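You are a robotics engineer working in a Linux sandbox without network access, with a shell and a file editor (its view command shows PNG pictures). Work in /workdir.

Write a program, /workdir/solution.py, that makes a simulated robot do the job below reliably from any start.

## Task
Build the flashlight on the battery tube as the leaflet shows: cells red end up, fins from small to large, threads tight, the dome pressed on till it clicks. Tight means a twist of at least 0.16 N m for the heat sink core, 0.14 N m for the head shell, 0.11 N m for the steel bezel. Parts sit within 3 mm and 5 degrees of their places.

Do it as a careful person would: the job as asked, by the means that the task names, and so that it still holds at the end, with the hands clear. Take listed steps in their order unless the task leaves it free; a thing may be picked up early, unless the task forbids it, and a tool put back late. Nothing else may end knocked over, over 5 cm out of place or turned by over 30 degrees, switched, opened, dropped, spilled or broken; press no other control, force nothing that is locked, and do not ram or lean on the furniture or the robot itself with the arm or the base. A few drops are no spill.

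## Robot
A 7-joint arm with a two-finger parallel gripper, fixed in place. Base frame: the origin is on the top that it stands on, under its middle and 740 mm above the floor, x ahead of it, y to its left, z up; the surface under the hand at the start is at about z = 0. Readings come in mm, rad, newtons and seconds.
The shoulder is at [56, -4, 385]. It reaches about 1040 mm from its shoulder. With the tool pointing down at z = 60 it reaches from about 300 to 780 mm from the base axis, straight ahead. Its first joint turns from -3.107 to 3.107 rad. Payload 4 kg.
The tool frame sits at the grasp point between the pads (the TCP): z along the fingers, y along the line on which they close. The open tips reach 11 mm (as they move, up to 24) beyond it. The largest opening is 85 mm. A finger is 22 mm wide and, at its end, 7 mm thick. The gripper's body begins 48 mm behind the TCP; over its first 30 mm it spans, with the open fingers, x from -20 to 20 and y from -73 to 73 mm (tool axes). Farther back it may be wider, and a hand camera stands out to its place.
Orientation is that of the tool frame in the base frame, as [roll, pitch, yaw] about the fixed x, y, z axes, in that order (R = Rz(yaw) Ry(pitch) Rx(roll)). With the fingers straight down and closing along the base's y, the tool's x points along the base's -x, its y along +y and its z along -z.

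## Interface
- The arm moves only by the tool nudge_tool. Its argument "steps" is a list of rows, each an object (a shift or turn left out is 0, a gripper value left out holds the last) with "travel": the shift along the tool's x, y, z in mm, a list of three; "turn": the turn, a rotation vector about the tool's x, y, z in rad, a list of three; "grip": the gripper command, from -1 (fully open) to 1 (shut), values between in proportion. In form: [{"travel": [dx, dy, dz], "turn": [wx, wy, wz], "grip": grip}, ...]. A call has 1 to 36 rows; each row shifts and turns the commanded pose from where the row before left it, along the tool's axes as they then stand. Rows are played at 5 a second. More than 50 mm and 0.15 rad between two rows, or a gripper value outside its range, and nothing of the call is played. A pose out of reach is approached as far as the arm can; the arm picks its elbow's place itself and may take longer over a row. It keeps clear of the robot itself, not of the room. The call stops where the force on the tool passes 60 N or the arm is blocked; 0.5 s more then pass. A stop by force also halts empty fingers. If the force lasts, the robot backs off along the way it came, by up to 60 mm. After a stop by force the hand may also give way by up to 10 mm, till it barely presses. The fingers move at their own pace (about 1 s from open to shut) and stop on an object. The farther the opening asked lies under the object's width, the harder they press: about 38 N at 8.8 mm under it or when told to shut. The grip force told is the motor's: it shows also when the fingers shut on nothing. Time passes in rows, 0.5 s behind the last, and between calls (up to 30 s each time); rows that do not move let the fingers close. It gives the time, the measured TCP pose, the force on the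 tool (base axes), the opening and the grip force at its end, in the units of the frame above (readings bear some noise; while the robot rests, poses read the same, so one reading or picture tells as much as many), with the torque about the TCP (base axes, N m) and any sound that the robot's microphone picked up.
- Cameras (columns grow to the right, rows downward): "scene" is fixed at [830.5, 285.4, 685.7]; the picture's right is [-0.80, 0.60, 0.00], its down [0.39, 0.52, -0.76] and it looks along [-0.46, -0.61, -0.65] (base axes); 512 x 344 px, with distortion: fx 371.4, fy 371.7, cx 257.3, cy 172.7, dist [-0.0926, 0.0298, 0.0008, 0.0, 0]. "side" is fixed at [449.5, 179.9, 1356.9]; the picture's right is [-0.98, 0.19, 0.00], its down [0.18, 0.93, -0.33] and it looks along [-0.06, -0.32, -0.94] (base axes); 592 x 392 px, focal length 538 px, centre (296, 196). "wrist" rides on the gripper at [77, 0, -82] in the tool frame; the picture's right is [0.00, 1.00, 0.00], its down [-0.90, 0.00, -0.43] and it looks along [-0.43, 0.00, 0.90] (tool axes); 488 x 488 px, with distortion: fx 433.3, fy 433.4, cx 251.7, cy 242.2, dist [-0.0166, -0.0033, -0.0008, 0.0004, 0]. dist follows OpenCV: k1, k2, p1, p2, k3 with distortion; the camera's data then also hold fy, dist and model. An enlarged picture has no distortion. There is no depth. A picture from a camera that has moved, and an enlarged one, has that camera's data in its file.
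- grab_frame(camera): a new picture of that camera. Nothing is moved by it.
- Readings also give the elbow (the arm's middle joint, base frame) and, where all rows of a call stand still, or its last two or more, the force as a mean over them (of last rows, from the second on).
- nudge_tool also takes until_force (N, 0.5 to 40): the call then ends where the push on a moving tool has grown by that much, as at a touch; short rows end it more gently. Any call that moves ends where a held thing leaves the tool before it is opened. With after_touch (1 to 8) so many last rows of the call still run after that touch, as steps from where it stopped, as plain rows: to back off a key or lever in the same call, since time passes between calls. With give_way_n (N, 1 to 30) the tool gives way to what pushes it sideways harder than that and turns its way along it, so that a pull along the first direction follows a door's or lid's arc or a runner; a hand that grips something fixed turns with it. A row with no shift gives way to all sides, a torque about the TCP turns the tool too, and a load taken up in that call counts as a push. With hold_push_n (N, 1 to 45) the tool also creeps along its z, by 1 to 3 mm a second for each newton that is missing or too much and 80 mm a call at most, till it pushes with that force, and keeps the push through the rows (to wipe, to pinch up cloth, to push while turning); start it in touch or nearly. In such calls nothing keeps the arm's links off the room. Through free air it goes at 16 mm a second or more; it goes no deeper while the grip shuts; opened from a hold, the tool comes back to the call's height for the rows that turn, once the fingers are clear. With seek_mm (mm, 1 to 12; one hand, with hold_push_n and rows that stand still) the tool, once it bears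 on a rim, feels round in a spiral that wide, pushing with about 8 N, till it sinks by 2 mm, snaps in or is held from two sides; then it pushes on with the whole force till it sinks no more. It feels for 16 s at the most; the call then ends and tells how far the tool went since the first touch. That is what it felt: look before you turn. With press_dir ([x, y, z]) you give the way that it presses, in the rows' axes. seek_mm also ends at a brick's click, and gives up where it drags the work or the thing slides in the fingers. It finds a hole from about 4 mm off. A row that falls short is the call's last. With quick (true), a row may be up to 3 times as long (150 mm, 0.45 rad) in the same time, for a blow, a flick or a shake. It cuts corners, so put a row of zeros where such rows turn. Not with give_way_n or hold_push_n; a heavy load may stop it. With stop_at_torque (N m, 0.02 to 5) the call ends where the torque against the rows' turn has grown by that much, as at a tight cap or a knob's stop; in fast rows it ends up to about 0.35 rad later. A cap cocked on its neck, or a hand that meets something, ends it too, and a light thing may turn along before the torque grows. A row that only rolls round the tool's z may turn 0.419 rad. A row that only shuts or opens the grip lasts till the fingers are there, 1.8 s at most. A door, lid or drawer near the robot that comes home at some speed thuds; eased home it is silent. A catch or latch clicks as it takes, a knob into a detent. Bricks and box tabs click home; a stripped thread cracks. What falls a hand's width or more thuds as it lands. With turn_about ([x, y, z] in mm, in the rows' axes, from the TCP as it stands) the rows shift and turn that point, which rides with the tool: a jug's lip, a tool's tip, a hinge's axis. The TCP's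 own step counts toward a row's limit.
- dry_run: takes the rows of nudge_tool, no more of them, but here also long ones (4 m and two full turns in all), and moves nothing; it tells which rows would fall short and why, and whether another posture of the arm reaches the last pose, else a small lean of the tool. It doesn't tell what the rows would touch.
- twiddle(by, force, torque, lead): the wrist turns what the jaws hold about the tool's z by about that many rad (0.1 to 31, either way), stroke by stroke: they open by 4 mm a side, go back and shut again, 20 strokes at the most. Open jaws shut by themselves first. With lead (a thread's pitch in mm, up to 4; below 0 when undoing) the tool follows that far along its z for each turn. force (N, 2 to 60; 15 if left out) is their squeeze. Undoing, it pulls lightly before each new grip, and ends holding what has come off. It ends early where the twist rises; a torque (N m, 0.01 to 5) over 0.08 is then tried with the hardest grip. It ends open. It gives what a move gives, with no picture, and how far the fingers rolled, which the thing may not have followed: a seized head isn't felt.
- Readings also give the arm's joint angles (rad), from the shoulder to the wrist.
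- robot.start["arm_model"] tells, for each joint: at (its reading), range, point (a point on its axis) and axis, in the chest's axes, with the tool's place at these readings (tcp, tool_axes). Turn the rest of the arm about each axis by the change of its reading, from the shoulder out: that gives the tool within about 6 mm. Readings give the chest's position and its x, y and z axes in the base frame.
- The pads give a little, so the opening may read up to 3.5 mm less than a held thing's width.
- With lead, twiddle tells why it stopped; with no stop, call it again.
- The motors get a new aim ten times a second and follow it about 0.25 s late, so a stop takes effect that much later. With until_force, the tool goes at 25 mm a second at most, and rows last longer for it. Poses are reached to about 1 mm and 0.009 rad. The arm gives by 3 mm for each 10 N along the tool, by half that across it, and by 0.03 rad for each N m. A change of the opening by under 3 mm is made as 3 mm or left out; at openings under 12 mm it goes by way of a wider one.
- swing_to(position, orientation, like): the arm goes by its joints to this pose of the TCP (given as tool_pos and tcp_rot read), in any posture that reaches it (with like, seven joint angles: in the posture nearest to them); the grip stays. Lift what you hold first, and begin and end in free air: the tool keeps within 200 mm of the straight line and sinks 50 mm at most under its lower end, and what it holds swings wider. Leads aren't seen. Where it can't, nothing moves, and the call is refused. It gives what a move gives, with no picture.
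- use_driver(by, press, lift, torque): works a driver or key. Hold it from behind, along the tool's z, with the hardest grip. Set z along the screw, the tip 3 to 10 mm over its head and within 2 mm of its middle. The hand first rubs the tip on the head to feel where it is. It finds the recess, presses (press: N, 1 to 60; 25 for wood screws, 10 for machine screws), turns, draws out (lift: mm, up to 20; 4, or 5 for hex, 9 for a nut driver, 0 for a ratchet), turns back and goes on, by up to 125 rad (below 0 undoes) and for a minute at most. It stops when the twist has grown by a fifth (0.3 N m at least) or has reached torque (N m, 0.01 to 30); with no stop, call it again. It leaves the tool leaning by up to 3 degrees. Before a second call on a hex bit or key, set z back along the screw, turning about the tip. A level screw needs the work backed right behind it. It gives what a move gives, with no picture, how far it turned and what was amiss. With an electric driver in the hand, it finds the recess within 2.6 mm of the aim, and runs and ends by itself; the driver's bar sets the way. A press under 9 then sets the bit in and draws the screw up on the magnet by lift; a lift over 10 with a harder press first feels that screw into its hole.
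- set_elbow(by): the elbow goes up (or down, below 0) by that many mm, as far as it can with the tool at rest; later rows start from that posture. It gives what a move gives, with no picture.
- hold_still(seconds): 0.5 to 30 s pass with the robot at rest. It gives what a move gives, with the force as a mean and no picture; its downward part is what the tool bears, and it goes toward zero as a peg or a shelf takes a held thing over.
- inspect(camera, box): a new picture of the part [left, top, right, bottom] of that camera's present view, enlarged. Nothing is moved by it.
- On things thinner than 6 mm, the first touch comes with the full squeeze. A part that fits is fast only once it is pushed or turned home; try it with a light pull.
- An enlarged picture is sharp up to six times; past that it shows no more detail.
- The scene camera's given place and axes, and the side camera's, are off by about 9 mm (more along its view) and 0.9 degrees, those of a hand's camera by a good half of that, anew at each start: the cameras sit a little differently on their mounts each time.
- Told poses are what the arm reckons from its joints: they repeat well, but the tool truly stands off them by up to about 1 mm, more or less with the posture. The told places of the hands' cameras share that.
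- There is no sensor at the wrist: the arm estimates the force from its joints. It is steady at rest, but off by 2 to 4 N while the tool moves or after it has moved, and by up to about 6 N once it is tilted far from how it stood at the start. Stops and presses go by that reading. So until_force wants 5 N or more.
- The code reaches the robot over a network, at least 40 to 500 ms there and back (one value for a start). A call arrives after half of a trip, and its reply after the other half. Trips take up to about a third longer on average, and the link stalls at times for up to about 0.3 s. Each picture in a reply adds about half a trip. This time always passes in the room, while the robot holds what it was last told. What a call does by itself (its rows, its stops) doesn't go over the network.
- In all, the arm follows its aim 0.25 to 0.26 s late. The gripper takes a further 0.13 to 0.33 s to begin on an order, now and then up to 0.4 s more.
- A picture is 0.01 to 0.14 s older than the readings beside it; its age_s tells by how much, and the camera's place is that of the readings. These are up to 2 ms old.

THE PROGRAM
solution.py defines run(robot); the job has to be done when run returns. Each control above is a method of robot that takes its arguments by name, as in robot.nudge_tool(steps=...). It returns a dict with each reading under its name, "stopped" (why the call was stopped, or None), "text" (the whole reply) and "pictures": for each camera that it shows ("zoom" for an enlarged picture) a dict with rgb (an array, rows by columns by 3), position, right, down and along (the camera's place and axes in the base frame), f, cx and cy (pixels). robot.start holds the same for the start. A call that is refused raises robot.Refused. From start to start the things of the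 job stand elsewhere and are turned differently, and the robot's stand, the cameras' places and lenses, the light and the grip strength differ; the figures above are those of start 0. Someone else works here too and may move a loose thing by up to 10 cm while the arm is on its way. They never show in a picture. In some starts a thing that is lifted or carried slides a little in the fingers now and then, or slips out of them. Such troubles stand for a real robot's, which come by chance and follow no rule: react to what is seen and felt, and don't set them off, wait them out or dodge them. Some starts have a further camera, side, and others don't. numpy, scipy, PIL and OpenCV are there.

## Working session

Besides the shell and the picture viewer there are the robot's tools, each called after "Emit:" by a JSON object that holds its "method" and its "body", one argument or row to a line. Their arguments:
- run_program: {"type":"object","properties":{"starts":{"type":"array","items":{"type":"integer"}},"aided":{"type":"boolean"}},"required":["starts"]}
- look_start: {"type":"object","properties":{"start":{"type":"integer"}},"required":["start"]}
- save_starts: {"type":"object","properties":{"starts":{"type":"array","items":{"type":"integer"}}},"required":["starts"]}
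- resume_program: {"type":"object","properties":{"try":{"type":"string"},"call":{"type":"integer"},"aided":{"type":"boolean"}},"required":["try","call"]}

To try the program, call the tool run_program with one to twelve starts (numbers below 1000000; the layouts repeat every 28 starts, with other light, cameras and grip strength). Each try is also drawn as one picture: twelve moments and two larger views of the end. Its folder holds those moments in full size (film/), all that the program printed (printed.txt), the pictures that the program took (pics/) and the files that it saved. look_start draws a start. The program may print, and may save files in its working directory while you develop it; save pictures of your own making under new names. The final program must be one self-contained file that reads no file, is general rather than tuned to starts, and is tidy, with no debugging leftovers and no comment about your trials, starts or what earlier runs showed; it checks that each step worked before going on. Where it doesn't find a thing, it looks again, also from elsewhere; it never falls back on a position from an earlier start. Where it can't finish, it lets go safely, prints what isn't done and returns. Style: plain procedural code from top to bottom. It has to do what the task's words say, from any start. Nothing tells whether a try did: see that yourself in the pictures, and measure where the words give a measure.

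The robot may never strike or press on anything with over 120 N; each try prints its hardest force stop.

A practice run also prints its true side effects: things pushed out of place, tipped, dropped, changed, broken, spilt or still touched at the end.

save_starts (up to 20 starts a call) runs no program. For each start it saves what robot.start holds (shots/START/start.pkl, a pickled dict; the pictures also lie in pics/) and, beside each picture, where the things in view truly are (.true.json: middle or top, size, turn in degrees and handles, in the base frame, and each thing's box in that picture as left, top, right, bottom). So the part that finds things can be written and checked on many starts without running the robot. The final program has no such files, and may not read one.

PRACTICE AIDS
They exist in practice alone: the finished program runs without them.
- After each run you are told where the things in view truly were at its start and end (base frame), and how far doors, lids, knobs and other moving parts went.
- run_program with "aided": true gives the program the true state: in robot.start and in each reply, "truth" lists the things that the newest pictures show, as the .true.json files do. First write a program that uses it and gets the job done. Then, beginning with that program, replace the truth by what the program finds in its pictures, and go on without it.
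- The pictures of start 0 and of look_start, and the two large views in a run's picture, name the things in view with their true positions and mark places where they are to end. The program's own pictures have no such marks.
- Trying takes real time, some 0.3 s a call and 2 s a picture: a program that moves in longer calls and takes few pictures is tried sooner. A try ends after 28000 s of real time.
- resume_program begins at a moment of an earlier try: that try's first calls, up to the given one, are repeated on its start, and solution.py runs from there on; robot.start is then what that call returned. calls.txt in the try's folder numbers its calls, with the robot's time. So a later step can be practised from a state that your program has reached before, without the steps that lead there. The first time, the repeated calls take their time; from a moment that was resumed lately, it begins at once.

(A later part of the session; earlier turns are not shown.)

```bash
cd /workdir && cat src/60_grasp.py src/70_build.py src/80_run.py src/90_dev.py; cat dev/d.py dev/ed.py dev/py
```

```text
# ---------------------------------------------------------------- taking hold of a part

def grasp_pose(item, yaw, pitch):
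    """The tool pose that has the part's axis between the pads, pitched by this much against the fingers."""
    width, height, _ = GRIPS[item.name]
    origin, axis = item.pose
    hinge = unit(np.cross(UP, axis)) if abs(axis[2]) < 0.9999 else about_z(np.arctan2(origin[1], origin[0])) @ [0, 1, 0]
    rot = np.column_stack([np.cross(hinge, axis), hinge, axis]) @ about_z(yaw) @ DOWNWARD @ about_y(pitch)
    if abs(pitch) < 0.9:
        anchor = np.array([np.clip(-30 * pitch, -7, 7), 0, tip_reach(width)])
        height += (11 - abs(anchor[0])) * abs(np.sin(pitch))
    else:
        anchor = np.array([0, 0, tip_reach(width) - min(width / 2 - 3, 12)])
        height = 0.6 * item.shape.height
    return origin + height * axis - rot @ anchor, rot


def way_out(rot):
    """The steepest direction in which the open fingers come away from a part."""
    return unit(UP - rot[:, 1] * rot[2, 1])


def hindrance(job, maps, points):
    """A cost for how deep and how closely these points come to the things on the bench."""
    return sum(weight * np.clip(0.5 - height_over(job, heights, points).min(), 0, 12) for weight, heights in maps)


def hindrance_maps(job, without=None):
    known = known_heights(job, without)
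    return [(3.0, known), (0.5, widened(job, known, 4)), (0.1, widened(job, known, 10)),
            (0.3, job.clutter), (0.05, widened(job, job.clutter, 10))]


def plan_grasp(job, item):
    """The best grasp of a part: (cost, yaw, pitch, opening), straight from above wherever that can be done."""
    maps, width = hindrance_maps(job, item), GRIPS[item.name][0]
    options = [(np.inf, 0, 0, 0)]
    for opening in (width + 18, width + 8):
        points = np.vstack([finger_points(opening), finger_points(width), hand_points(opening)])
        for pitch in np.radians([0, 7, -7, 14, -14, 22, -22, 32, -32, 45, -45, 58, 68, 78, 88]):
            for yaw in np.arange(24) * np.pi / 12:
                pos, rot = grasp_pose(item, yaw, pitch)
                if rot[2, 2] > -0.45 or abs(rot[2, 1]) > 0.6:
                    continue
                joints = [joints_for(pos + rise * way_out(rot), rot, 0.04) for rise in (0, HOVER)]
                if joints[0] is None or joints[1] is None:
                    continue
                tried = sum(abs(np.sin(yaw - other)) < 0.3 for other in item.failed_yaws)
                cost = (hindrance(job, maps, pos + points @ rot.T) + 3 * abs(pitch) + 2 * (abs(pitch) > SLANT) + 3 * abs(rot[2, 1])
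                        + 2 * (1 + rot[2, 2]) + 0.1 * abs(joints[0][6]) + 0.6 * (opening < width + 18) + 1.5 * tried)
                options.append((cost, yaw, pitch, opening))
    return min(options)


def look_at(job, shape, pose):
    return look(job, middle_of(shape, pose), 2 * np.hypot(shape.radius, shape.height / 2) + 30)


def measure(job, item):
    """Measure a loose part from close by; False if it is no longer there."""
    view = look_at(job, item.shape, item.pose)
    for spread in ([3, 3, 1, 0.04, 0.04, 0.04], [4, 4, 4, 0.2, 0.2, 0.2]):
        fit = fit_pose(item.shape, item.pose, [view], spread, finest=0.3)
        moved = np.linalg.norm(middle_of(item.shape, fit.pose) - middle_of(item.shape, item.pose))
        if fit.edges > 0.5 and fit.paint > 0.2 and moved < 10:
            if item.views and moved < 4:
                fit = fit_pose(item.shape, fit.pose, [view] + item.views, [1, 1, 1.5, 0.05, 0.05, 0.05], finest=0.3)
            item.pose = fit_pose(item.shape, settled(item, fit.pose), [view], [1, 1, 0, 0, 0, 0]).pose
            return True
    return False


def held_pose(job):
    origin, axis = job.held.in_hand
    return job.pos + job.rot @ origin, job.rot @ axis


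def lower(job, lengths, direction=-UP, force=7):
    """Feel forward by rows of these lengths; True if something was touched."""
    poses = [(job.aim[0] + direction * length, job.aim[1]) for length in np.cumsum(lengths)]
    return bool(follow(job, poses, until_force=force)["stopped"])


def let_go(job, rise=HOVER):
    """Open the jaws a little and draw them off the part."""
    set_jaws(job, min(job.opening + 12, WIDE_OPEN))
    job.held = None
    shift(job, rise * way_out(job.rot), 20)


def pick_up(job, item):
    """Take a loose part and lift it. Gives "held", "gone" if it is not where it was, or "missed"."""
    cost, yaw, pitch, opening = plan_grasp(job, item)
    if cost == np.inf:
        return "gone"
    pos, rot = grasp_pose(item, yaw, pitch)
    item.failed_yaws.append(yaw)
    if not travel(job, pos + HOVER * way_out(rot), rot, opening):
        return "missed"
    if not measure(job, item):
        return "gone"
    trace("grasp", item.name, item.pose, np.round([cost, yaw, pitch, opening], 2))
    yaw = min(np.arange(72) * np.pi / 36, key=lambda angle: np.abs(grasp_pose(item, angle, pitch)[1] - rot).sum())
    pos, rot = grasp_pose(item, yaw, pitch)
    out = way_out(rot)
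    follow(job, between(job.aim, (pos + (HOVER - 15) * out, rot)))
    touched = lower(job, [5] * 6 + [3] * 4, -out, 8)
    miss = pos - job.pos
    if touched or lower(job, [np.linalg.norm(miss) / 3] * 3, unit(miss), 8):
        shift(job, HOVER * out, 20)
        return "missed"
    width, _, squeeze = GRIPS[item.name]
    set_jaws(job, width - squeeze)
    trace("closed", job.opening, width, job.pos - pos)
    if not -min(4.5, squeeze) < job.opening - width < 2.5:
        set_jaws(job, opening)
        shift(job, HOVER * out, 20)
        return "missed"
    origin, axis = job.rot.T @ (item.pose[0] - job.pos), job.rot.T @ item.pose[1]
    item.in_hand, item.gripped, item.failed_yaws = (origin * [1, 0, 1], unit(axis * [1, 0, 1])), job.opening, []
    item.shape, item.views, job.held = SHAPES[item.name], [], item
    job.loose.remove(item)
    update_skyline(job)
    follow(job, [(job.aim[0] + rise * UP, job.aim[1]) for rise in (2, 5, 10, 16, 24, 36, 50)])
    return "held"


def check_hold(job):
    """Measure how the part sits in the fingers; False if it has left them."""
    item = job.held
    if job.opening > item.gripped - 1.5:
        view = look_at(job, item.shape, held_pose(job))
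        pos, rot = view.tool
        for spread in ([1, 0.3, 0.6, 0.01, 0.03, 0], [3, 0.5, 3, 0.02, 0.2, 0], [6, 1, 6, 0.03, 0.4, 0]):
            fit = fit_pose(item.shape, (pos + rot @ item.in_hand[0], rot @ item.in_hand[1]), [view], spread, rot)
            origin, axis = rot.T @ (fit.pose[0] - pos), rot.T @ fit.pose[1]
            trace("in hand", item.name, origin, origin - item.in_hand[0], axis, round(fit.edges, 2), round(fit.paint, 2))
            if fit.edges > 0.48:
                item.in_hand = (origin, axis)
                return True
    return False


def upright_pose(job, place, yaw):
    """The tool pose that stands the held part upright on this place."""
    origin, axis = job.held.in_hand
    rot = about_z(yaw) @ DOWNWARD @ frame_of(-axis).T
    return place - rot @ origin, rot


def plan_placing(job, places):
    """The best of these places for the held part, and the hand's yaw there: (cost, place, yaw)."""
    maps = hindrance_maps(job)
    points = np.vstack([finger_points(job.opening + 12, 8), hand_points(job.opening + 12)])
    best = (np.inf, None, None)
    for extra, place in places:
        for yaw in np.arange(24) * np.pi / 12:
            pos, rot = upright_pose(job, place, yaw)
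            joints = [joints_for(pos + rise * UP, rot, 0.1) for rise in (0, HOVER + 20)]
            if joints[0] is not None and joints[1] is not None:
                cost = extra + hindrance(job, maps, pos + points @ rot.T) + 0.1 * np.abs(joints[0] - job.joints).sum() + 0.1 * abs(joints[0][6])
                best = min(best, (cost, place, yaw), key=lambda entry: entry[0])
    return best


def free_places(job):
    """Level, empty places on the bench that the hand reaches from straight above, each with a cost."""
    heights = np.maximum(known_heights(job), job.clutter)
    places = []
    for along in range(-300, 361, 30):
        for forward in range(-60, 241, 30):
            spot = bench_point(job, along, forward)
            levels = [-height_over(job, heights, spot + np.vstack([ring(r, 0, 32) for r in np.arange(reach, 0, -8)])) for reach in (45, 75)]
            if np.ptp(levels[0]) == 0 and levels[0][0] <= MAT_TOP and joints_for(spot + 20 * UP, DOWNWARD, 0.2) is not None:
                places.append((0.02 * np.ptp(levels[1]) + abs(np.linalg.norm(spot) - 480) / 200, spot + levels[0][0] * UP))
    return sorted(places, key=lambda entry: entry[0])[:25]


def bring_over(job, place, yaw):
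    """Carry the held part to stand upright over a place, checking its hold there; False if it is lost."""
    if not travel(job, *upright_pose(job, place + 20 * UP, yaw)) or not check_hold(job):
        return False
    follow(job, between(job.aim, upright_pose(job, place + 8 * UP, yaw), 10, 0.06))
    return True


def stand_up(job):
    """Stand the held part on a free place, so that it can be taken from straight above."""
    item = job.held
    _, place, yaw = plan_placing(job, free_places(job))
    if place is None:
        raise RuntimeError(f"there is no free place for the {item.name}")
    if not bring_over(job, place, yaw):
        return False
    lower(job, [2] * 2 + [1] * 10, force=6)
    item.pose = (held_pose(job)[0] * [1, 1, 0] + place[2] * UP, UP)
    trace("stood", item.name, held_pose(job), place)
    let_go(job)
    job.loose.append(item)
    update_skyline(job)
    return True


def search(job, name, near=None):
    """Look for a part that is not where it was: round that place first, then all over the bench."""
    if near is not None:
        spots = [near * [1, 1, 0] + about_z(job.heading) @ [along, 0, 0] for along in (-50, 50)]
        views = list(filter(None, (look_from_above(job, spot, 430) for spot in spots)))
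        if not take_stock(job, views, [name], lambda point: np.linalg.norm((point - near)[:2]) < 170, fallen=True):
            return
    names = [name] + [item.name for item in job.loose]
    job.loose = []
    views = survey(job)
    map_bench(job, views)
    take_stock(job, views, take_stock(job, views, names), fallen=True)


def fetch(job, name, near=None):
    """Get a part of this kind into the fingers, pointing along them."""
    for _ in range(8):
        items = [item for item in job.loose if item.name == name]
        if not items or near is not None:
            search(job, name, near)
            update_skyline(job)
            near = None
            continue
        item = min(items, key=lambda item: plan_grasp(job, item)[0]) if name == "cell" else items[0]
        result = pick_up(job, item)
        trace("pick", name, result)
        if result == "gone":
            job.loose.remove(item)
            near = middle_of(item.shape, item.pose)
            job.mistaken.append((name, near))
        elif result == "held":
            if abs(item.in_hand[1][0]) < (0.1 if name in THREADS else SLANT):
                return
            if not stand_up(job):
                near = give_up_hold(job)
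    raise RuntimeError(f"the {name} could not be picked up")


def give_up_hold(job):
    """The part has left the fingers; gives the place to search from."""
    job.held = None
    set_jaws(job, WIDE_OPEN)
    return job.pos


# ---------------------------------------------------------------- building

def line_up(job, place):
    """Bring the held part's underside over the place; the arm misses small moves, so it sinks as it corrects."""
    for _ in range(4):
        miss = (place - held_pose(job)[0]) * [1, 1, 0]
        if np.linalg.norm(miss) < 0.45:
            break
        shift(job, miss - UP)


def insert(job, name, seat):
    """Lower the held part onto its seat and let go of it; False if it is lost on the way."""
    entry, release = SEATS[name][1], seat[2] + SEATS[name][2] - SEATS[name][0]
    over = seat * [1, 1, 0] + entry * UP
    yaw = plan_placing(job, [(0, over + 10 * UP)])[2]
    if not bring_over(job, over + 2 * UP, yaw):
        return False
    line_up(job, over)
    height = held_pose(job)[0][2]
    trace("lined up", name, held_pose(job)[0] - over, held_pose(job)[1])
    slide = max(entry - 5 - release - 4, 0)
    count = int(np.ceil(slide / 4))
    rest = height - slide - release + (2 if release == seat[2] else 0)
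    first = min(int(height - entry + 5), int(rest))
    touched = lower(job, [1] * first + [slide / max(count, 1)] * count + [1] * int(round(rest - first)), force=6)
    trace("lowered", name, touched, held_pose(job)[0] - seat, held_pose(job)[0][2])
    if touched and held_pose(job)[0][2] > release + 2.5 and name not in THREADS:
        heed(job, job.robot.nudge_tool(steps=[{}] * 2, hold_push_n=10, seek_mm=3))
        lose_aim(job)
        trace("sought", held_pose(job)[0] - seat, held_pose(job)[0][2])
    return True


def screw_tight(job, name):
    for _ in range(4):
        reply = heed(job, job.robot.twiddle(by=25, force=25, torque=THREADS[name] * 1.5, lead=1.5))
        lose_aim(job)
        trace("twiddle", reply["stopped"], reply.get("fingers rolled"), reply.get("strokes"), job.pos)
        if reply["stopped"]:
            break


def press_dome(job, seat):
    top = seat + SHAPES["dome"].height * UP
    set_jaws(job, 0)
    follow(job, between(job.aim, (top + (tip_reach(0) + 12) * UP, job.aim[1]), 20))
    for force in (8, 15, 20):
        poses = [(job.aim[0] - depth * UP, job.aim[1]) for depth in np.arange(1, 20)]
        reply = follow(job, poses, until_force=force)
        trace("press", job.pos - top - tip_reach(0) * UP, {k: v for k, v in reply.items() if k in ("force", "stopped") or "ound" in k}, list(reply))
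    shift(job, HOVER * UP, 20)
    set_jaws(job, 60)


def inspect_seat(job, name, seat):
    shape = SHAPES[name]
    view = look_at(job, shape, (seat, UP))
    fit = fit_pose(shape, (seat, UP), [view], [0.7, 0.7, 4, 0.04, 0.04, 0.04], solids=[(item.shape, item.pose) for item in job.built])
    trace("seat", name, fit.pose[0] - seat, fit.pose[0][2], fit.pose[1], round(fit.edges, 2), round(fit.paint, 2))


def fit_part(job, name, seat):
    near = None
    for _ in range(4):
        fetch(job, name, near)
        if insert(job, name, seat):
            break
        near = give_up_hold(job)
    if name in THREADS:
        screw_tight(job, name)
    let_go(job)
    if name == "dome":
        press_dome(job, seat)
    inspect_seat(job, name, seat)
    job.built.append(SimpleNamespace(name=name, shape=SHAPES[name], pose=(seat, UP)))
    update_skyline(job)


def new_job(robot):
    job = SimpleNamespace(robot=robot, camera=as_view(robot.start["pictures"]["wrist"]), mount_error=np.zeros(6),
                          balance=np.zeros(2), held=None, loose=[], built=[], mistaken=[], eye_offsets=[], ground=sheet(np.zeros(2), 0, (10, 10), 2))
    heed(job, robot.start)
    lose_aim(job)
    job.skyline = np.full(job.ground.size[::-1], 280.0)
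    return job


def prepare(job):
    shift(job, 90 * UP)
    find_work_place(job)
    calibrate(job)
    job.built.append(SimpleNamespace(name="tube", shape=SHAPES["tube"], pose=(job.tube, UP)))
    views = survey(job)
    map_bench(job, views)
    take_stock(job, views, ORDER)
    update_skyline(job)
    job.pockets = find_pockets(job)


def build(job):
    for index in range(len(job.built) - 1, len(ORDER)):
        checkpoint(job)
        name = ORDER[index]
        seat = job.pockets[index] if name == "cell" else job.tube + SEATS[name][0] * UP
        if name == "spacer":
            seat = seat + 13 * ORDER[:index].count("spacer") * UP
        fit_part(job, name, seat)


import pickle, time, zlib, base64, traceback
np.set_printoptions(precision=2, suppress=True, linewidth=200)
DEV = SimpleNamespace(t=0, calls=0, fits=0, view=None, log=[], pics=[])
STATES = {}
def trace(*a):
    line = ' '.join(' '.join(map(str, (f"[{DEV.calls} {DEV.t:.0f}s]", *a))).replace('array', '').split())
    open('trace.txt', 'a').write(line + '\n')
    if a[0] == 'FAILED': print(line)
def keep(name, obj): pickle.dump(obj, open(name + '.pkl', 'wb'))
def bare(view): return SimpleNamespace(**{**vars(view), 'maps': {}})
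def checkpoint(job):
    state = {k: v for k, v in vars(job).items() if k not in ('robot', 'camera')}
    state['loose'] = [SimpleNamespace(**{**vars(i), 'views': [], 'shape': [n for n in SHAPES if SHAPES[n] is i.shape][0]}) for i in job.loose]
    state['built'] = [SimpleNamespace(**{**vars(i), 'views': [], 'shape': i.name}) for i in job.built]
    open(f'state_{len(job.built) - 1:02d}.bin', 'wb').write(zlib.compress(pickle.dumps((DEV.t, DEV.calls, state))))
    trace('---- checkpoint', len(job.built) - 1, (ORDER + ['end'])[len(job.built) - 1], f'cpu {time.process_time():.0f}')
class Spy:
    def __init__(self, robot): self.r, self.start, self.Refused = robot, robot.start, robot.Refused
    def __getattr__(self, name):
        def call(**k):
            DEV.calls += 1
            reply = getattr(self.r, name)(**k)
            DEV.t = reply.get('time', DEV.t)
            DEV.log.append(f"{DEV.calls} {name} {({a: (len(b) if a == 'steps' else b) for a, b in k.items() if a not in ('like', 'position', 'orientation')})} | " + ' '.join(f"{n}={reply.get(n)}" for n in ('time', 'tool_pos', 'force', 'ft_torque', 'gripper_width', 'stopped')))
            extra = [l for l in reply['text'].splitlines() if 'sound' in l.lower() or 'heard' in l.lower()]
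            if reply.get('stopped') and 'until_force' not in k or extra or 'seek_mm' in k or 'hold_push_n' in k: trace('  !', name, reply.get('stopped'), extra, reply.get('force'), reply['text'][:300] if 'seek_mm' in k else '')
            return reply
        return call
_look, _fit, _survey = look, fit_pose, survey
def look(job, point=None, span=None):
    DEV.view = _look(job, point, span); DEV.view.call = DEV.calls
    return DEV.view
def survey(job):
    views = _survey(job)
    keep(f'survey_{DEV.calls}', (SimpleNamespace(**{k: v for k, v in vars(job).items() if k not in ('robot', 'loose', 'built', 'held')}), [bare(v) for v in views]))
    return views
def fit_pose(shape, pose, views, spread, frame=np.eye(3), solids=(), finest=0.2):
    fit = _fit(shape, pose, views, spread, frame, solids, finest)
    if finest < 0.8 and views[0] is DEV.view:
        name = [n for n in SHAPES if SHAPES[n] is shape][0]
        keep(f'fit_{DEV.view.call:04d}', (name, bare(views[0]), pose, fit, [([n for n in SHAPES if SHAPES[n] is s][0], p) for s, p in solids]))
    return fit
def run(robot):
    spy = Spy(robot)
    job = new_job(spy) if robot.start['time'] < 1 else None
    try:
        if job is None:
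            DEV.t, DEV.calls, state = min((pickle.loads(zlib.decompress(base64.b64decode(s))) for s in STATES.values()),
                                          key=lambda s: np.linalg.norm(s[2]['pos'] - robot.start['tool_pos']))
            job = SimpleNamespace(robot=spy, **state)
            job.camera = as_view(robot.grab_frame(camera='wrist')['pictures']['wrist']); DEV.calls += 1
            for item in job.loose + job.built: item.shape = SHAPES[item.shape]
            heed(job, robot.start)
        else:
            prepare(job)
            trace('stock', [(i.name, round(float(i.merit), 2)) for i in job.loose if i.merit < 0.25], len(job.loose))
        build(job)
        checkpoint(job)
    except Exception:
        trace('FAILED', traceback.format_exc()[-400:])
    open('log.txt', 'w').write('\n'.join(DEV.log))
import sys,glob,pickle,time,json; sys.path.insert(0,'/workdir/dev'); sys.path.insert(0,'/workdir')
from solution import *
import solution as S
from pgrid import grid
HE=np.array([2.81,1.33,-11.7,*np.radians([-0.055,-0.019,-0.073])])
def old(n,d='runs/011_start12/',he=HE):
    out=[]
    for f in sorted(glob.glob('/workdir/'+d+n+'_?.pkl')):
        v=as_view(pickle.load(open(f,'rb'))); rot=v.told[1]@CAMERA_AXES.T; v.tool=(v.told[0]-rot@[77,0,-82.],rot); v.opening=85
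        v.eye,v.axes=remount(v.told,he); v.balance=np.zeros(2); out.append(v)
    return out
def overlay(v,shape,pose,solids=(),size=400,span=None,col=(255,0,255)):
    c=project(v,pose[0]+pose[1]*shape.height/2); half=(span or 2.5*np.hypot(shape.radius,shape.height/2))/2*pixels_per_mm(v,pose[0])
    k=size/(2*half); M=np.array([[k,0,size/2-k*c[0]],[0,k,size/2-k*c[1]]])
    im=cv2.warpAffine(v.rgb,M,(size,size),flags=cv2.INTER_CUBIC)
    p,_=contour(v,shape,pose,solids)
    for u in (project(v,p)@M[:,:2].T+M[:,2] if col else []): cv2.circle(im,(int(u[0]*16),int(u[1]*16)),14,col,-1,cv2.LINE_AA,4)
    return im
def tilt(a): return np.degrees(angle_between(a,UP))
def ld(f): return pickle.load(open(f,'rb'))
NAMES={'yellow cell':'cell','driver board':'board','dimmer ring':'dimmer','spacer ring':'spacer','small copper fin':'small fin','medium copper fin':'medium fin','large copper fin':'large fin','led pill':'pill','centring ring':'centring ring','reflector':'reflector','glow gasket':'gasket','domed lens':'lens','heat sink core':'core'}
def truth(s):
    out={}
    for f in glob.glob(f'/workdir/shots/{s%28}/pics/*.true.json'):
        T=json.load(open(f)); T=T if isinstance(T,list) else T.get('things',T)
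        for t in T:
            if t.get('name') in NAMES: out[(NAMES[t['name']],tuple(t.get('middle') or t.get('centre') or t.get('center') or t.get('pos')))]=t
    return out
def surveys():
    return {int(f.split('start')[1].split('/')[0]):f for f in sorted(glob.glob('/workdir/runs/*/survey.pkl')) if f>'/workdir/runs/012'}
def lsurvey(f):
    job,V,pads=ld(f)
    for v in V: v.maps={}
    job.balance[:]=colour_cast(V); job.ground=sheet(job.middle,job.heading,(720,420),2)
    return job,V,pads
def state(run,k):
    import zlib
    t,c,st=pickle.loads(zlib.decompress(open(f'/workdir/runs/{run}/state_{k:02d}.bin','rb').read())); job=SimpleNamespace(**st)
    for i in job.loose+job.built: i.shape=SHAPES[i.shape]
    return job
def ed(name,*pairs):
    import glob
    p=glob.glob(f'/workdir/src/{name}*.py')[0]; s=open(p).read()
    for a,b in zip(pairs[::2],pairs[1::2]):
        assert s.count(a)==1,(name,s.count(a),a[:70]); s=s.replace(a,b)
    open(p,'w').write(s)
def fn(name,func,text):
    import glob,re
    p=glob.glob(f'/workdir/src/{name}*.py')[0]; s=open(p).read()
    a=s.index(f'def {func}('); m=re.search(r'\n\n\n(def |# |[A-Z])',s[a:]); b=a+m.start() if m else len(s.rstrip('\n'))
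    s=s[:a]+text.strip('\n')+s[b:] if text.strip() else s[:a-3]+s[b:]
    open(p,'w').write(s)
#!/bin/bash
cd /workdir; PYTHONDONTWRITEBYTECODE=1 PYTHONPATH=$PYTHONPATH:/workdir/dev exec python3 "$@"
```

```bash
cd /workdir; cat dev/fits.py dev/stock.py; ls runs/018_start14 | head -50; du -sh runs; df -h /workdir; free -m
```

```text
"""fits.py RUN [call numbers or names...]: overlays of saved fits -> dev/a.png"""
from d import *
def tiles(run,sel,size=300,raw=False):
    out=[]
    for f in sorted(glob.glob(f'/workdir/runs/{run}/fit_*.pkl')):
        n=int(f[-8:-4]); name,v,prior,fit,sol=ld(f)
        if sel and not any((s.isdigit() and int(s)==n) or s==name or ('-' in s and int(s.split('-')[0])<=n<=int(s.split('-')[1])) for s in sel): continue
        sh=SHAPES[name]; im=overlay(v,sh,fit.pose,[(SHAPES[a],p) for a,p in sol],size=size)
        if raw: out.append(overlay(v,sh,fit.pose,size=size,col=None))
        cv2.putText(im,f'{run[-3:]} {n} {name[:8]} {fit.edges:.2f} {fit.paint:.2f}',(3,14),0,0.48,(255,255,0),1,cv2.LINE_AA); out.append(im)
    return out
def sheet_out(T,cols=5):
    T=T+[np.zeros_like(T[0])]*(-len(T)%cols if len(T)>cols else 0)
    cv2.imwrite('/workdir/dev/a.png',np.vstack([np.hstack(T[i:i+cols]) for i in range(0,len(T),cols)])[...,::-1])
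if __name__=='__main__':
    a=sys.argv[1:]; raw='-r' in a; a=[x for x in a if x!='-r']; size=300
    if a[0].startswith('-s'): size=int(a.pop(0)[2:])
    T=[]
    for part in ' '.join(a).split(' + '):
        p=[x.replace('_',' ') if i else x for i,x in enumerate(part.split())]; T+=tiles(p[0],p[1:],size,raw)
    sheet_out(T,1500//size)
from d import *
def show(job,V,out,k=1.0):
    R=job.ground; acc=np.zeros((*R.size[::-1],3),np.float32); best=np.full(R.size[::-1],1e9); R=sheet(job.middle,job.heading,(600,330),1.2/k)
    acc=np.zeros((*R.size[::-1],3),np.uint8); best=np.full(R.size[::-1],1e9); G=off_sheet(R,np.stack(np.meshgrid(np.arange(R.size[0]),np.arange(R.size[1])),-1))
    for v in V:
        d=np.linalg.norm(G-v.eye[:2],axis=-1); ok=(flatten(v,np.float32(1-finger_mask(v)),R,10)>0.99)&(d<best); best[ok]=d[ok]; acc[ok]=flatten(v,v.rgb,R,10)[ok]
    acc=acc[::-1].copy(); P=lambda p:(on_sheet(R,p)*[1,-1]+[0,R.size[1]-1]).astype(np.int32)
    for it in job.loose:
        cv2.polylines(acc,[cv2.convexHull(P(hull_points(it.shape,it.pose)))],True,(255,0,255),1)
        cv2.putText(acc,f'{it.name[:7]} {it.merit:.2f}',tuple(map(int,P(it.pose[0])+[-30,-24])),0,0.42,(0,0,0),1,cv2.LINE_AA)
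    cv2.imwrite(out,acc[...,::-1]); return acc
if __name__=='__main__':
  for s in map(int,sys.argv[1:]):
    job,V,pads=lsurvey(surveys()[s]); t0=time.time()
    job.loose=[]; job.mistaken=[]; job.held=None; job.built=[SimpleNamespace(shape=SHAPES['tube'],pose=(job.tube,UP))]
    map_bench(job,V); left=take_stock(job,V,ORDER); print(s,left,round(time.time()-t0),[(i.name[:6],np.round(i.scores,2).tolist()) for i in job.loose if i.merit<0.22])
    show(job,V,f'/tmp/s{s}.png'); h=np.maximum(known_heights(job),job.clutter); e=cv2.morphologyEx(np.uint8(job.bulk>0),cv2.MORPH_GRADIENT,np.ones((3,3)))>0; h[e]=0
    cv2.imwrite(f'/tmp/h{s}.png',cv2.resize(cv2.applyColorMap(np.uint8(np.sqrt(np.minimum(h,320)/320)*255),cv2.COLORMAP_JET)[::-1][45:-45,60:-60],(1001,551)))
calls.txt
film
film.png
fit_0063.pkl
fit_0071.pkl
fit_0080.pkl
fit_0083.pkl
fit_0091.pkl
fit_0096.pkl
fit_0099.pkl
fit_0107.pkl
fit_0116.pkl
fit_0120.pkl
fit_0129.pkl
fit_0138.pkl
fit_0141.pkl
fit_0149.pkl
fit_0156.pkl
fit_0160.pkl
fit_0168.pkl
fit_0173.pkl
fit_0176.pkl
fit_0184.pkl
fit_0189.pkl
fit_0193.pkl
fit_0201.pkl
fit_0206.pkl
fit_0210.pkl
fit_0218.pkl
fit_0223.pkl
fit_0226.pkl
fit_0234.pkl
fit_0239.pkl
fit_0241.pkl
fit_0249.pkl
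fit_0254.pkl
fit_0257.pkl
fit_0265.pkl
fit_0270.pkl
fit_0274.pkl
fit_0282.pkl
fit_0287.pkl
fit_0291.pkl
fit_0299.pkl
fit_0304.pkl
fit_0308.pkl
fit_0316.pkl
fit_0323.pkl
fit_0331.pkl
fit_0338.pkl
869M	runs
Filesystem      Size  Used Avail Use% Mounted on
/dev/vda        252G  2.4G   79G   3% /
               total        used        free      shared  buff/cache   available
Mem:            3984         323        3618          13         262        3661
Swap:              0           0           0
```

```bash
cd /workdir && cat runs/018_start14/trace.txt | tail -60; tail -50 runs/018_start14/log.txt | cut -c1-260; ls pics | head; ls runs/018_start14/film
```

```text
[335 844s] twiddle the twist at the wrist rose to the torque asked for 2.077 3 [ 400.4 -172.4 176.8]
[338 847s] seat shell [-0.04 0.01 0.22] 139.4222184373538 [0. 0.01 1. ] 0.69 0.83
[338 847s] ---- checkpoint 15 reflector cpu 156
[341 855s] grasp reflector (([ -41.73, -230.38, 0. ]), ([0., 0., 1.])) [ 0.38 2.88 -0.12 65.8 ]
[345 863s] closed 47.6 47.8 [ 0.39 -0.76 0.48]
[346 866s] pick reflector held
[349 871s] in hand reflector [ 6.87 0.11 46.23] [ 0.64 0.11 -0.36] [-0.13 -0. -0.99] 0.71 0.71
[350 873s] lined up reflector [-0.18 0.04 9.87] [-0. 0. 1.]
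[351 879s] lowered reflector False [-0.39 0.03 0.07] 154.2728049238857
[354 882s] seat reflector [-0.41 0.51 -0.4 ] 153.80244281600798 [-0. 0.01 1. ] 0.75 0.75
[354 882s] ---- checkpoint 16 gasket cpu 157
[358 888s] grasp gasket (([ 184.86, -232.8 , 11. ]), ([0., 0., 1.])) [ 0.01 2.88 0. 70.4 ]
[362 896s] closed 52.0 52.4 [ 0.14 -0.3 0.78]
[363 898s] ! nudge_tool stopped in row 4: the held thing left the tool; the commanded pose is now the measured one [] [0.9, -1.6, 1.1]
[363 898s] pick gasket held
[395 958s] grasp gasket (([ 184.91, -232.47, 11. ]), ([0., 0., 1.])) [ 0.01 2.88 0. 70.4 ]
[399 966s] closed 52.0 52.4 [0.39 0.87 0.28]
[400 967s] ! nudge_tool stopped in row 4: the held thing left the tool; the commanded pose is now the measured one [] [-1.3, -1.5, 0.3]
[400 967s] pick gasket held
[432 1027s] grasp gasket (([ 186.27, -232.9 , 11.46]), ([0.2 , 0.05, 0.98])) [ 0.1 0. 0. 70.4]
[436 1036s] closed 52.4 52.4 [-0.33 -0.36 -0.11]
[437 1038s] ! nudge_tool stopped in row 5: the held thing left the tool; the commanded pose is now the measured one [] [0.6, -0.7, 1.0]
[437 1038s] pick gasket held
[439 1043s] ! swing_to None ['heard: thud, thud'] [0.6, -1.6, 0.4]
[469 1097s] grasp gasket (([ 184.55, -232.28, 11.19]), ([0.17, 0.09, 0.98])) [ 0.45 0. -0.12 70.4 ]
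[473 1105s] closed 51.6 52.4 [-0.22 0.23 0.41]
[474 1107s] ! nudge_tool stopped in row 5: the held thing left the tool; the commanded pose is now the measured one [] [1.2, -0.5, 0.0]
[474 1107s] pick gasket held
[481 1117s] seat gasket [0.01 0.13 0.44] 183.43513520096096 [-0.01 -0. 1. ] 0.04 0.0
[481 1117s] ---- checkpoint 17 lens cpu 175
[485 1123s] grasp lens (([ 179.01, -151.76, 9.47]), ([ 0.01, -0.03, 1. ])) [ 0.91 3.14 -0.24 65.2 ]
[489 1131s] closed 46.8 47.2 [-0.48 0.54 0.74]
[490 1133s] pick lens held
[494 1139s] in hand lens [ 8.16 0.12 25.63] [-0.2 0.12 0.21] [-0.26 0.01 -0.97] 0.54 0.54
[499 1145s] lined up lens [-0.25 0.26 5.74] [-0. -0. 1.]
[500 1148s] lowered lens False [-0.39 0.2 -2.27] 185.23432717427568
[503 1151s] seat lens [-0.54 -0.16 0.02] 187.52315845557087 [0.01 0.01 1. ] 0.02 0.02
[503 1151s] ---- checkpoint 18 bezel cpu 176
[507 1158s] grasp bezel (([ 149.69, -333.77, 6. ]), ([0., 0., 1.])) [ 0.04 2.62 0. 77.2 ]
[511 1166s] closed 58.4 59.2 [0.01 0.27 0.25]
[512 1168s] pick bezel held
[516 1173s] in hand bezel [ 0.12 0.23 26.9 ] [-0.2 0.23 -0.4 ] [-0. -0. -1.] 0.73 0.89
[517 1175s] lined up bezel [-0.14 -0.18 9.3 ] [-0. 0. 1.]
[518 1181s] lowered bezel False [-0.14 0.12 -1.1 ] 168.09819987855124
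[519 1207s] ! twiddle the grip shut on nothing [] [1.2, 0.1, 0.8]
[519 1207s] twiddle the grip shut on nothing 3.491 2 [ 399.4 -172.6 191.6]
[522 1210s] seat bezel [ 0.58 0.01 -2.53] 166.6674016962782 [-0.02 -0.01 1. ] 0.07 0.19
[522 1210s] ---- checkpoint 19 dome cpu 177
[527 1224s] grasp dome (([ 86.61, -244.64, 6. ]), ([0., 0., 1.])) [ 0.53 4.97 0.12 66. ]
[531 1232s] closed 47.6 48 [ 0.13 -0.45 0.71]
[532 1235s] pick dome held
[536 1242s] in hand dome [-6.69 0.17 35.11] [-1.82 0.17 2.25] [ 0.11 -0. -0.99] 0.64 0.57
[541 1248s] lined up dome [-0.37 0.5 5.57] [-0. -0. 1.]
[542 1251s] lowered dome False [-0.57 -0. -1.63] 193.37193081277871
[543 1253s] ! nudge_tool None ['heard: thud'] [0.4, -0.4, 0.2]
[547 1262s] press [ 0.41 0.06 -7.8 ] {'stopped': None, 'force': [-1.3, 0.0, 1.8]} ['stopped', 'text', 'time', 'tool_pos', 'tcp_rot', 'force', 'ft_torque', 'gripper_width', 'grip_force', 'joint angles', 'elbow', "joints allow a turn about the tool's z of", 'chest position', 'chest axes', 'pictures']
[548 1267s] press [ 0.31 0.06 -26.6 ] {'stopped': None, 'force': [-1.5, -0.5, 0.1]} ['stopped', 'text', 'time', 'tool_pos', 'tcp_rot', 'force', 'ft_torque', 'gripper_width', 'grip_force', 'joint angles', 'elbow', "joints allow a turn about the tool's z of", 'chest position', 'chest axes', 'pictures']
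[549 1272s] press [ 0.11 0.06 -45.8 ] {'stopped': None, 'force': [-1.0, -1.4, 0.2]} ['stopped', 'text', 'time', 'tool_pos', 'tcp_rot', 'force', 'ft_torque', 'gripper_width', 'grip_force', 'joint angles', 'elbow', "joints allow a turn about the tool's z of", 'chest position', 'chest axes', 'pictures']
[552 1275s] seat dome [ 0.97 0.04 -1.14] 193.85638698359395 [-0.02 -0.02 1. ] 0.04 0.21
[552 1275s] ---- checkpoint 20 end cpu 177
503 inspect {'camera': 'wrist', 'box': [144, 82, 353, 291]} | time=None tool_pos=None force=None ft_torque=None gripper_width=None stopped=None
504 nudge_tool {'steps': 1} | time=1153.1 tool_pos=[399.4, -171.3, 272.6] force=[-1.5, -2.6, 2.1] ft_torque=[0.26, -0.31, -0.09] gripper_width=77.5 stopped=None
505 nudge_tool {'steps': 1} | time=1154.2 tool_pos=[399.8, -170.8, 302.6] force=[-1.2, -0.5, 0.4] ft_torque=[0.02, -0.19, 0.04] gripper_width=77.5 stopped=None
506 swing_to {} | time=1158.3 tool_pos=[151.5, -333.9, 93.1] force=[0.6, 0.0, 0.2] ft_torque=[-0.02, 0.01, 0.22] gripper_width=77.5 stopped=None
507 inspect {'camera': 'wrist', 'box': [125, 120, 374, 369]} | time=None tool_pos=None force=None ft_torque=None gripper_width=None stopped=None
508 nudge_tool {'steps': 1} | time=1159.8 tool_pos=[149.6, -333.6, 78.4] force=[0.5, -0.8, 0.7] ft_torque=[0.02, 0.04, 0.15] gripper_width=77.5 stopped=None
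509 nudge_tool {'steps': 10, 'until_force': 8} | time=1162.7 tool_pos=[149.8, -333.9, 36.1] force=[0.8, 2.5, 2.2] ft_torque=[-0.41, 0.14, 0.22] gripper_width=77.5 stopped=None
510 nudge_tool {'steps': 3, 'until_force': 8} | time=1164.1 tool_pos=[149.7, -333.5, 33.3] force=[0.7, 1.2, 1.7] ft_torque=[-0.22, 0.08, 0.22] gripper_width=77.5 stopped=None
511 nudge_tool {'steps': 1} | time=1165.7 tool_pos=[149.7, -333.5, 33.3] force=[0.9, 1.2, 2.2] ft_torque=[-0.22, 0.1, 0.21] gripper_width=58.4 stopped=None
512 nudge_tool {'steps': 7} | time=1167.9 tool_pos=[149.8, -333.4, 83.2] force=[-0.2, -1.1, 1.1] ft_torque=[-0.02, -0.02, 0.03] gripper_width=58.4 stopped=None
513 nudge_tool {'steps': 2} | time=1169.2 tool_pos=[149.2, -333.8, 143.2] force=[-2.0, -1.5, -2.0] ft_torque=[0.1, -0.32, 0.07] gripper_width=58.4 stopped=None
514 swing_to {} | time=1172.3 tool_pos=[400.6, -172.3, 278.1] force=[1.2, -1.2, 0.5] ft_torque=[-0.01, -0.06, 0.04] gripper_width=58.4 stopped=None
515 nudge_tool {'steps': 1} | time=1173.4 tool_pos=[399.8, -172.9, 247.8] force=[0.8, -0.6, -0.4] ft_torque=[-0.01, 0.09, 0.16] gripper_width=58.4 stopped=None
516 inspect {'camera': 'wrist', 'box': [65, 120, 432, 487]} | time=None tool_pos=None force=None ft_torque=None gripper_width=None stopped=None
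517 nudge_tool {'steps': 2} | time=1175.1 tool_pos=[400.0, -172.9, 234.7] force=[-0.1, -0.9, 0.7] ft_torque=[0.11, -0.05, 0.31] gripper_width=58.4 stopped=None
518 nudge_tool {'steps': 26, 'until_force': 6} | time=1181.1 tool_pos=[400.0, -172.6, 195.0] force=[0.6, -1.3, -0.2] ft_torque=[0.16, 0.11, 0.25] gripper_width=58.4 stopped=None
519 twiddle {'by': 25, 'force': 25, 'torque': 0.165, 'lead': 1.5} | time=1206.7 tool_pos=[399.4, -172.6, 191.6] force=[1.2, 0.1, 0.8] ft_torque=[-0.05, 0.12, 0.13] gripper_width=0.0 stopped=the grip shut on nothing
520 nudge_tool {'steps': 1} | time=1208.1 tool_pos=[399.4, -172.6, 191.6] force=[1.1, 0.1, 0.9] ft_torque=[-0.05, 0.11, 0.13] gripper_width=12.0 stopped=None
521 nudge_tool {'steps': 3} | time=1209.5 tool_pos=[398.7, -171.6, 251.7] force=[0.0, -2.5, 0.6] ft_torque=[0.24, 0.01, -0.01] gripper_width=12.0 stopped=None
522 inspect {'camera': 'wrist', 'box': [119, 117, 375, 373]} | time=None tool_pos=None force=None ft_torque=None gripper_width=None stopped=None
523 nudge_tool {'steps': 1} | time=1212.5 tool_pos=[398.7, -171.8, 251.2] force=[0.1, -2.6, 0.7] ft_torque=[0.25, 0.01, -0.01] gripper_width=66.0 stopped=None
524 nudge_tool {'steps': 1} | time=1213.5 tool_pos=[398.8, -172.7, 281.7] force=[0.7, -1.3, 0.4] ft_torque=[0.17, 0.19, 0.08] gripper_width=66.0 stopped=None
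525 swing_to {} | time=1223.1 tool_pos=[88.6, -244.4, 158.7] force=[1.2, -1.4, 0.5] ft_torque=[0.29, 0.04, 0.17] gripper_width=66.0 stopped=None
526 nudge_tool {'steps': 2} | time=1224.5 tool_pos=[88.9, -244.2, 98.6] force=[0.4, -2.1, 1.1] ft_torque=[0.23, 0.04, 0.19] gripper_width=66.0 stopped=None
527 inspect {'camera': 'wrist', 'box': [141, 156, 357, 372]} | time=None tool_pos=None force=None ft_torque=None gripper_width=None stopped=None
528 nudge_tool {'steps': 1} | time=1226.1 tool_pos=[86.9, -243.9, 83.9] force=[0.5, -1.8, 1.6] ft_torque=[0.15, -0.13, 0.19] gripper_width=66.0 stopped=None
529 nudge_tool {'steps': 10, 'until_force': 8} | time=1228.9 tool_pos=[87.2, -243.7, 41.0] force=[0.5, -0.2, 0.9] ft_torque=[-0.19, 0.11, 0.06] gripper_width=66.0 stopped=None
530 nudge_tool {'steps': 3, 'until_force': 8} | time=1230.3 tool_pos=[87.7, -244.6, 39.0] force=[0.6, -0.2, 1.2] ft_torque=[-0.21, 0.12, 0.03] gripper_width=66.0 stopped=None
531 nudge_tool {'steps': 1} | time=1232.4 tool_pos=[87.6, -244.5, 39.2] force=[0.6, -0.2, 1.5] ft_torque=[-0.2, 0.12, 0.03] gripper_width=47.6 stopped=None
532 nudge_tool {'steps': 7} | time=1234.6 tool_pos=[87.6, -244.0, 88.7] force=[1.1, -1.0, 0.0] ft_torque=[0.03, 0.14, -0.02] gripper_width=47.6 stopped=None
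533 nudge_tool {'steps': 2} | time=1235.9 tool_pos=[87.8, -244.0, 149.7] force=[-0.2, -0.6, 0.7] ft_torque=[-0.04, -0.11, 0.04] gripper_width=47.6 stopped=None
534 swing_to {} | time=1241.5 tool_pos=[401.6, -172.4, 284.6] force=[-0.5, -0.3, 1.1] ft_torque=[-0.05, -0.2, 0.03] gripper_width=47.6 stopped=None
535 nudge_tool {'steps': 1} | time=1242.5 tool_pos=[400.5, -172.2, 254.5] force=[-0.7, -0.8, 1.8] ft_torque=[0.04, -0.15, 0.25] gripper_width=47.6 stopped=None
536 inspect {'camera': 'wrist', 'box': [89, 169, 407, 487]} | time=None tool_pos=None force=None ft_torque=None gripper_width=None stopped=None
537 nudge_tool {'steps': 1} | time=1244.1 tool_pos=[402.4, -171.9, 244.9] force=[-0.1, -0.3, 0.4] ft_torque=[0.01, -0.06, 0.25] gripper_width=47.6 stopped=None
538 nudge_tool {'steps': 1} | time=1245.1 tool_pos=[403.9, -172.3, 244.0] force=[0.0, -0.1, 0.8] ft_torque=[-0.08, -0.02, 0.25] gripper_width=47.6 stopped=None
539 nudge_tool {'steps': 1} | time=1246.1 tool_pos=[402.6, -171.7, 243.0] force=[0.4, -0.4, 0.7] ft_torque=[0.02, -0.01, 0.23] gripper_width=47.6 stopped=None
540 nudge_tool {'steps': 1} | time=1247.2 tool_pos=[403.1, -172.7, 241.7] force=[0.4, -0.2, 0.8] ft_torque=[-0.03, 0.04, 0.24] gripper_width=47.6 stopped=None
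541 nudge_tool {'steps': 1} | time=1248.2 tool_pos=[402.5, -171.7, 240.7] force=[0.2, -0.5, 0.3] ft_torque=[0.03, -0.09, 0.25] gripper_width=47.6 stopped=None
542 nudge_tool {'steps': 12, 'until_force': 6} | time=1251.4 tool_pos=[402.3, -172.2, 229.0] force=[0.4, -0.3, 0.1] ft_torque=[0.03, -0.06, 0.33] gripper_width=47.6 stopped=None
543 nudge_tool {'steps': 1} | time=1252.8 tool_pos=[402.4, -172.3, 229.0] force=[0.4, -0.4, 0.2] ft_torque=[0.04, -0.05, 0.32] gripper_width=59.6 stopped=None
544 nudge_tool {'steps': 4} | time=1254.5 tool_pos=[402.3, -172.3, 289.1] force=[-1.0, -0.8, 0.2] ft_torque=[0.1, -0.12, -0.04] gripper_width=59.6 stopped=None
545 nudge_tool {'steps': 1} | time=1256.5 tool_pos=[402.4, -172.3, 289.3] force=[-0.9, -1.0, 0.3] ft_torque=[0.12, -0.12, -0.03] gripper_width=0.0 stopped=None
546 nudge_tool {'steps': 2} | time=1257.7 tool_pos=[400.6, -172.8, 262.4] force=[-1.2, -0.3, 0.9] ft_torque=[0.0, -0.15, 0.28] gripper_width=0.0 stopped=None
547 nudge_tool {'steps': 19, 'until_force': 8} | time=1262.3 tool_pos=[400.6, -172.9, 243.0] force=[-1.3, 0.0, 1.8] ft_torque=[-0.18, -0.28, 0.23] gripper_width=0.0 stopped=None
548 nudge_tool {'steps': 19, 'until_force': 15} | time=1267.0 tool_pos=[400.5, -172.9, 224.2] force=[-1.5, -0.5, 0.1] ft_torque=[-0.08, -0.38, 0.2] gripper_width=0.0 stopped=None
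549 nudge_tool {'steps': 19, 'until_force': 20} | time=1271.5 tool_pos=[400.3, -172.9, 205.0] force=[-1.0, -1.4, 0.2] ft_torque=[0.08, -0.26, 0.24] gripper_width=0.0 stopped=None
550 nudge_tool {'steps': 3} | time=1272.9 tool_pos=[400.5, -172.5, 266.1] force=[0.1, -1.0, 1.1] ft_torque=[-0.03, -0.04, 0.02] gripper_width=0.0 stopped=None
551 nudge_tool {'steps': 1} | time=1274.9 tool_pos=[400.5, -172.6, 265.5] force=[0.2, -1.1, 1.0] ft_torque=[0.01, -0.01, 0.06] gripper_width=60.0 stopped=None
552 inspect {'camera': 'wrist', 'box': [127, 160, 373, 406]} | time=None tool_pos=None force=None ft_torque=None gripper_width=None stopped=None
00_0s.png
01_32s.png
02_69s.png
03_96s.png
04_187s.png
05_233s.png
06_404s.png
07_499s.png
08_687s.png
09_906s.png
10_1181s.png
11_1276s.png
```

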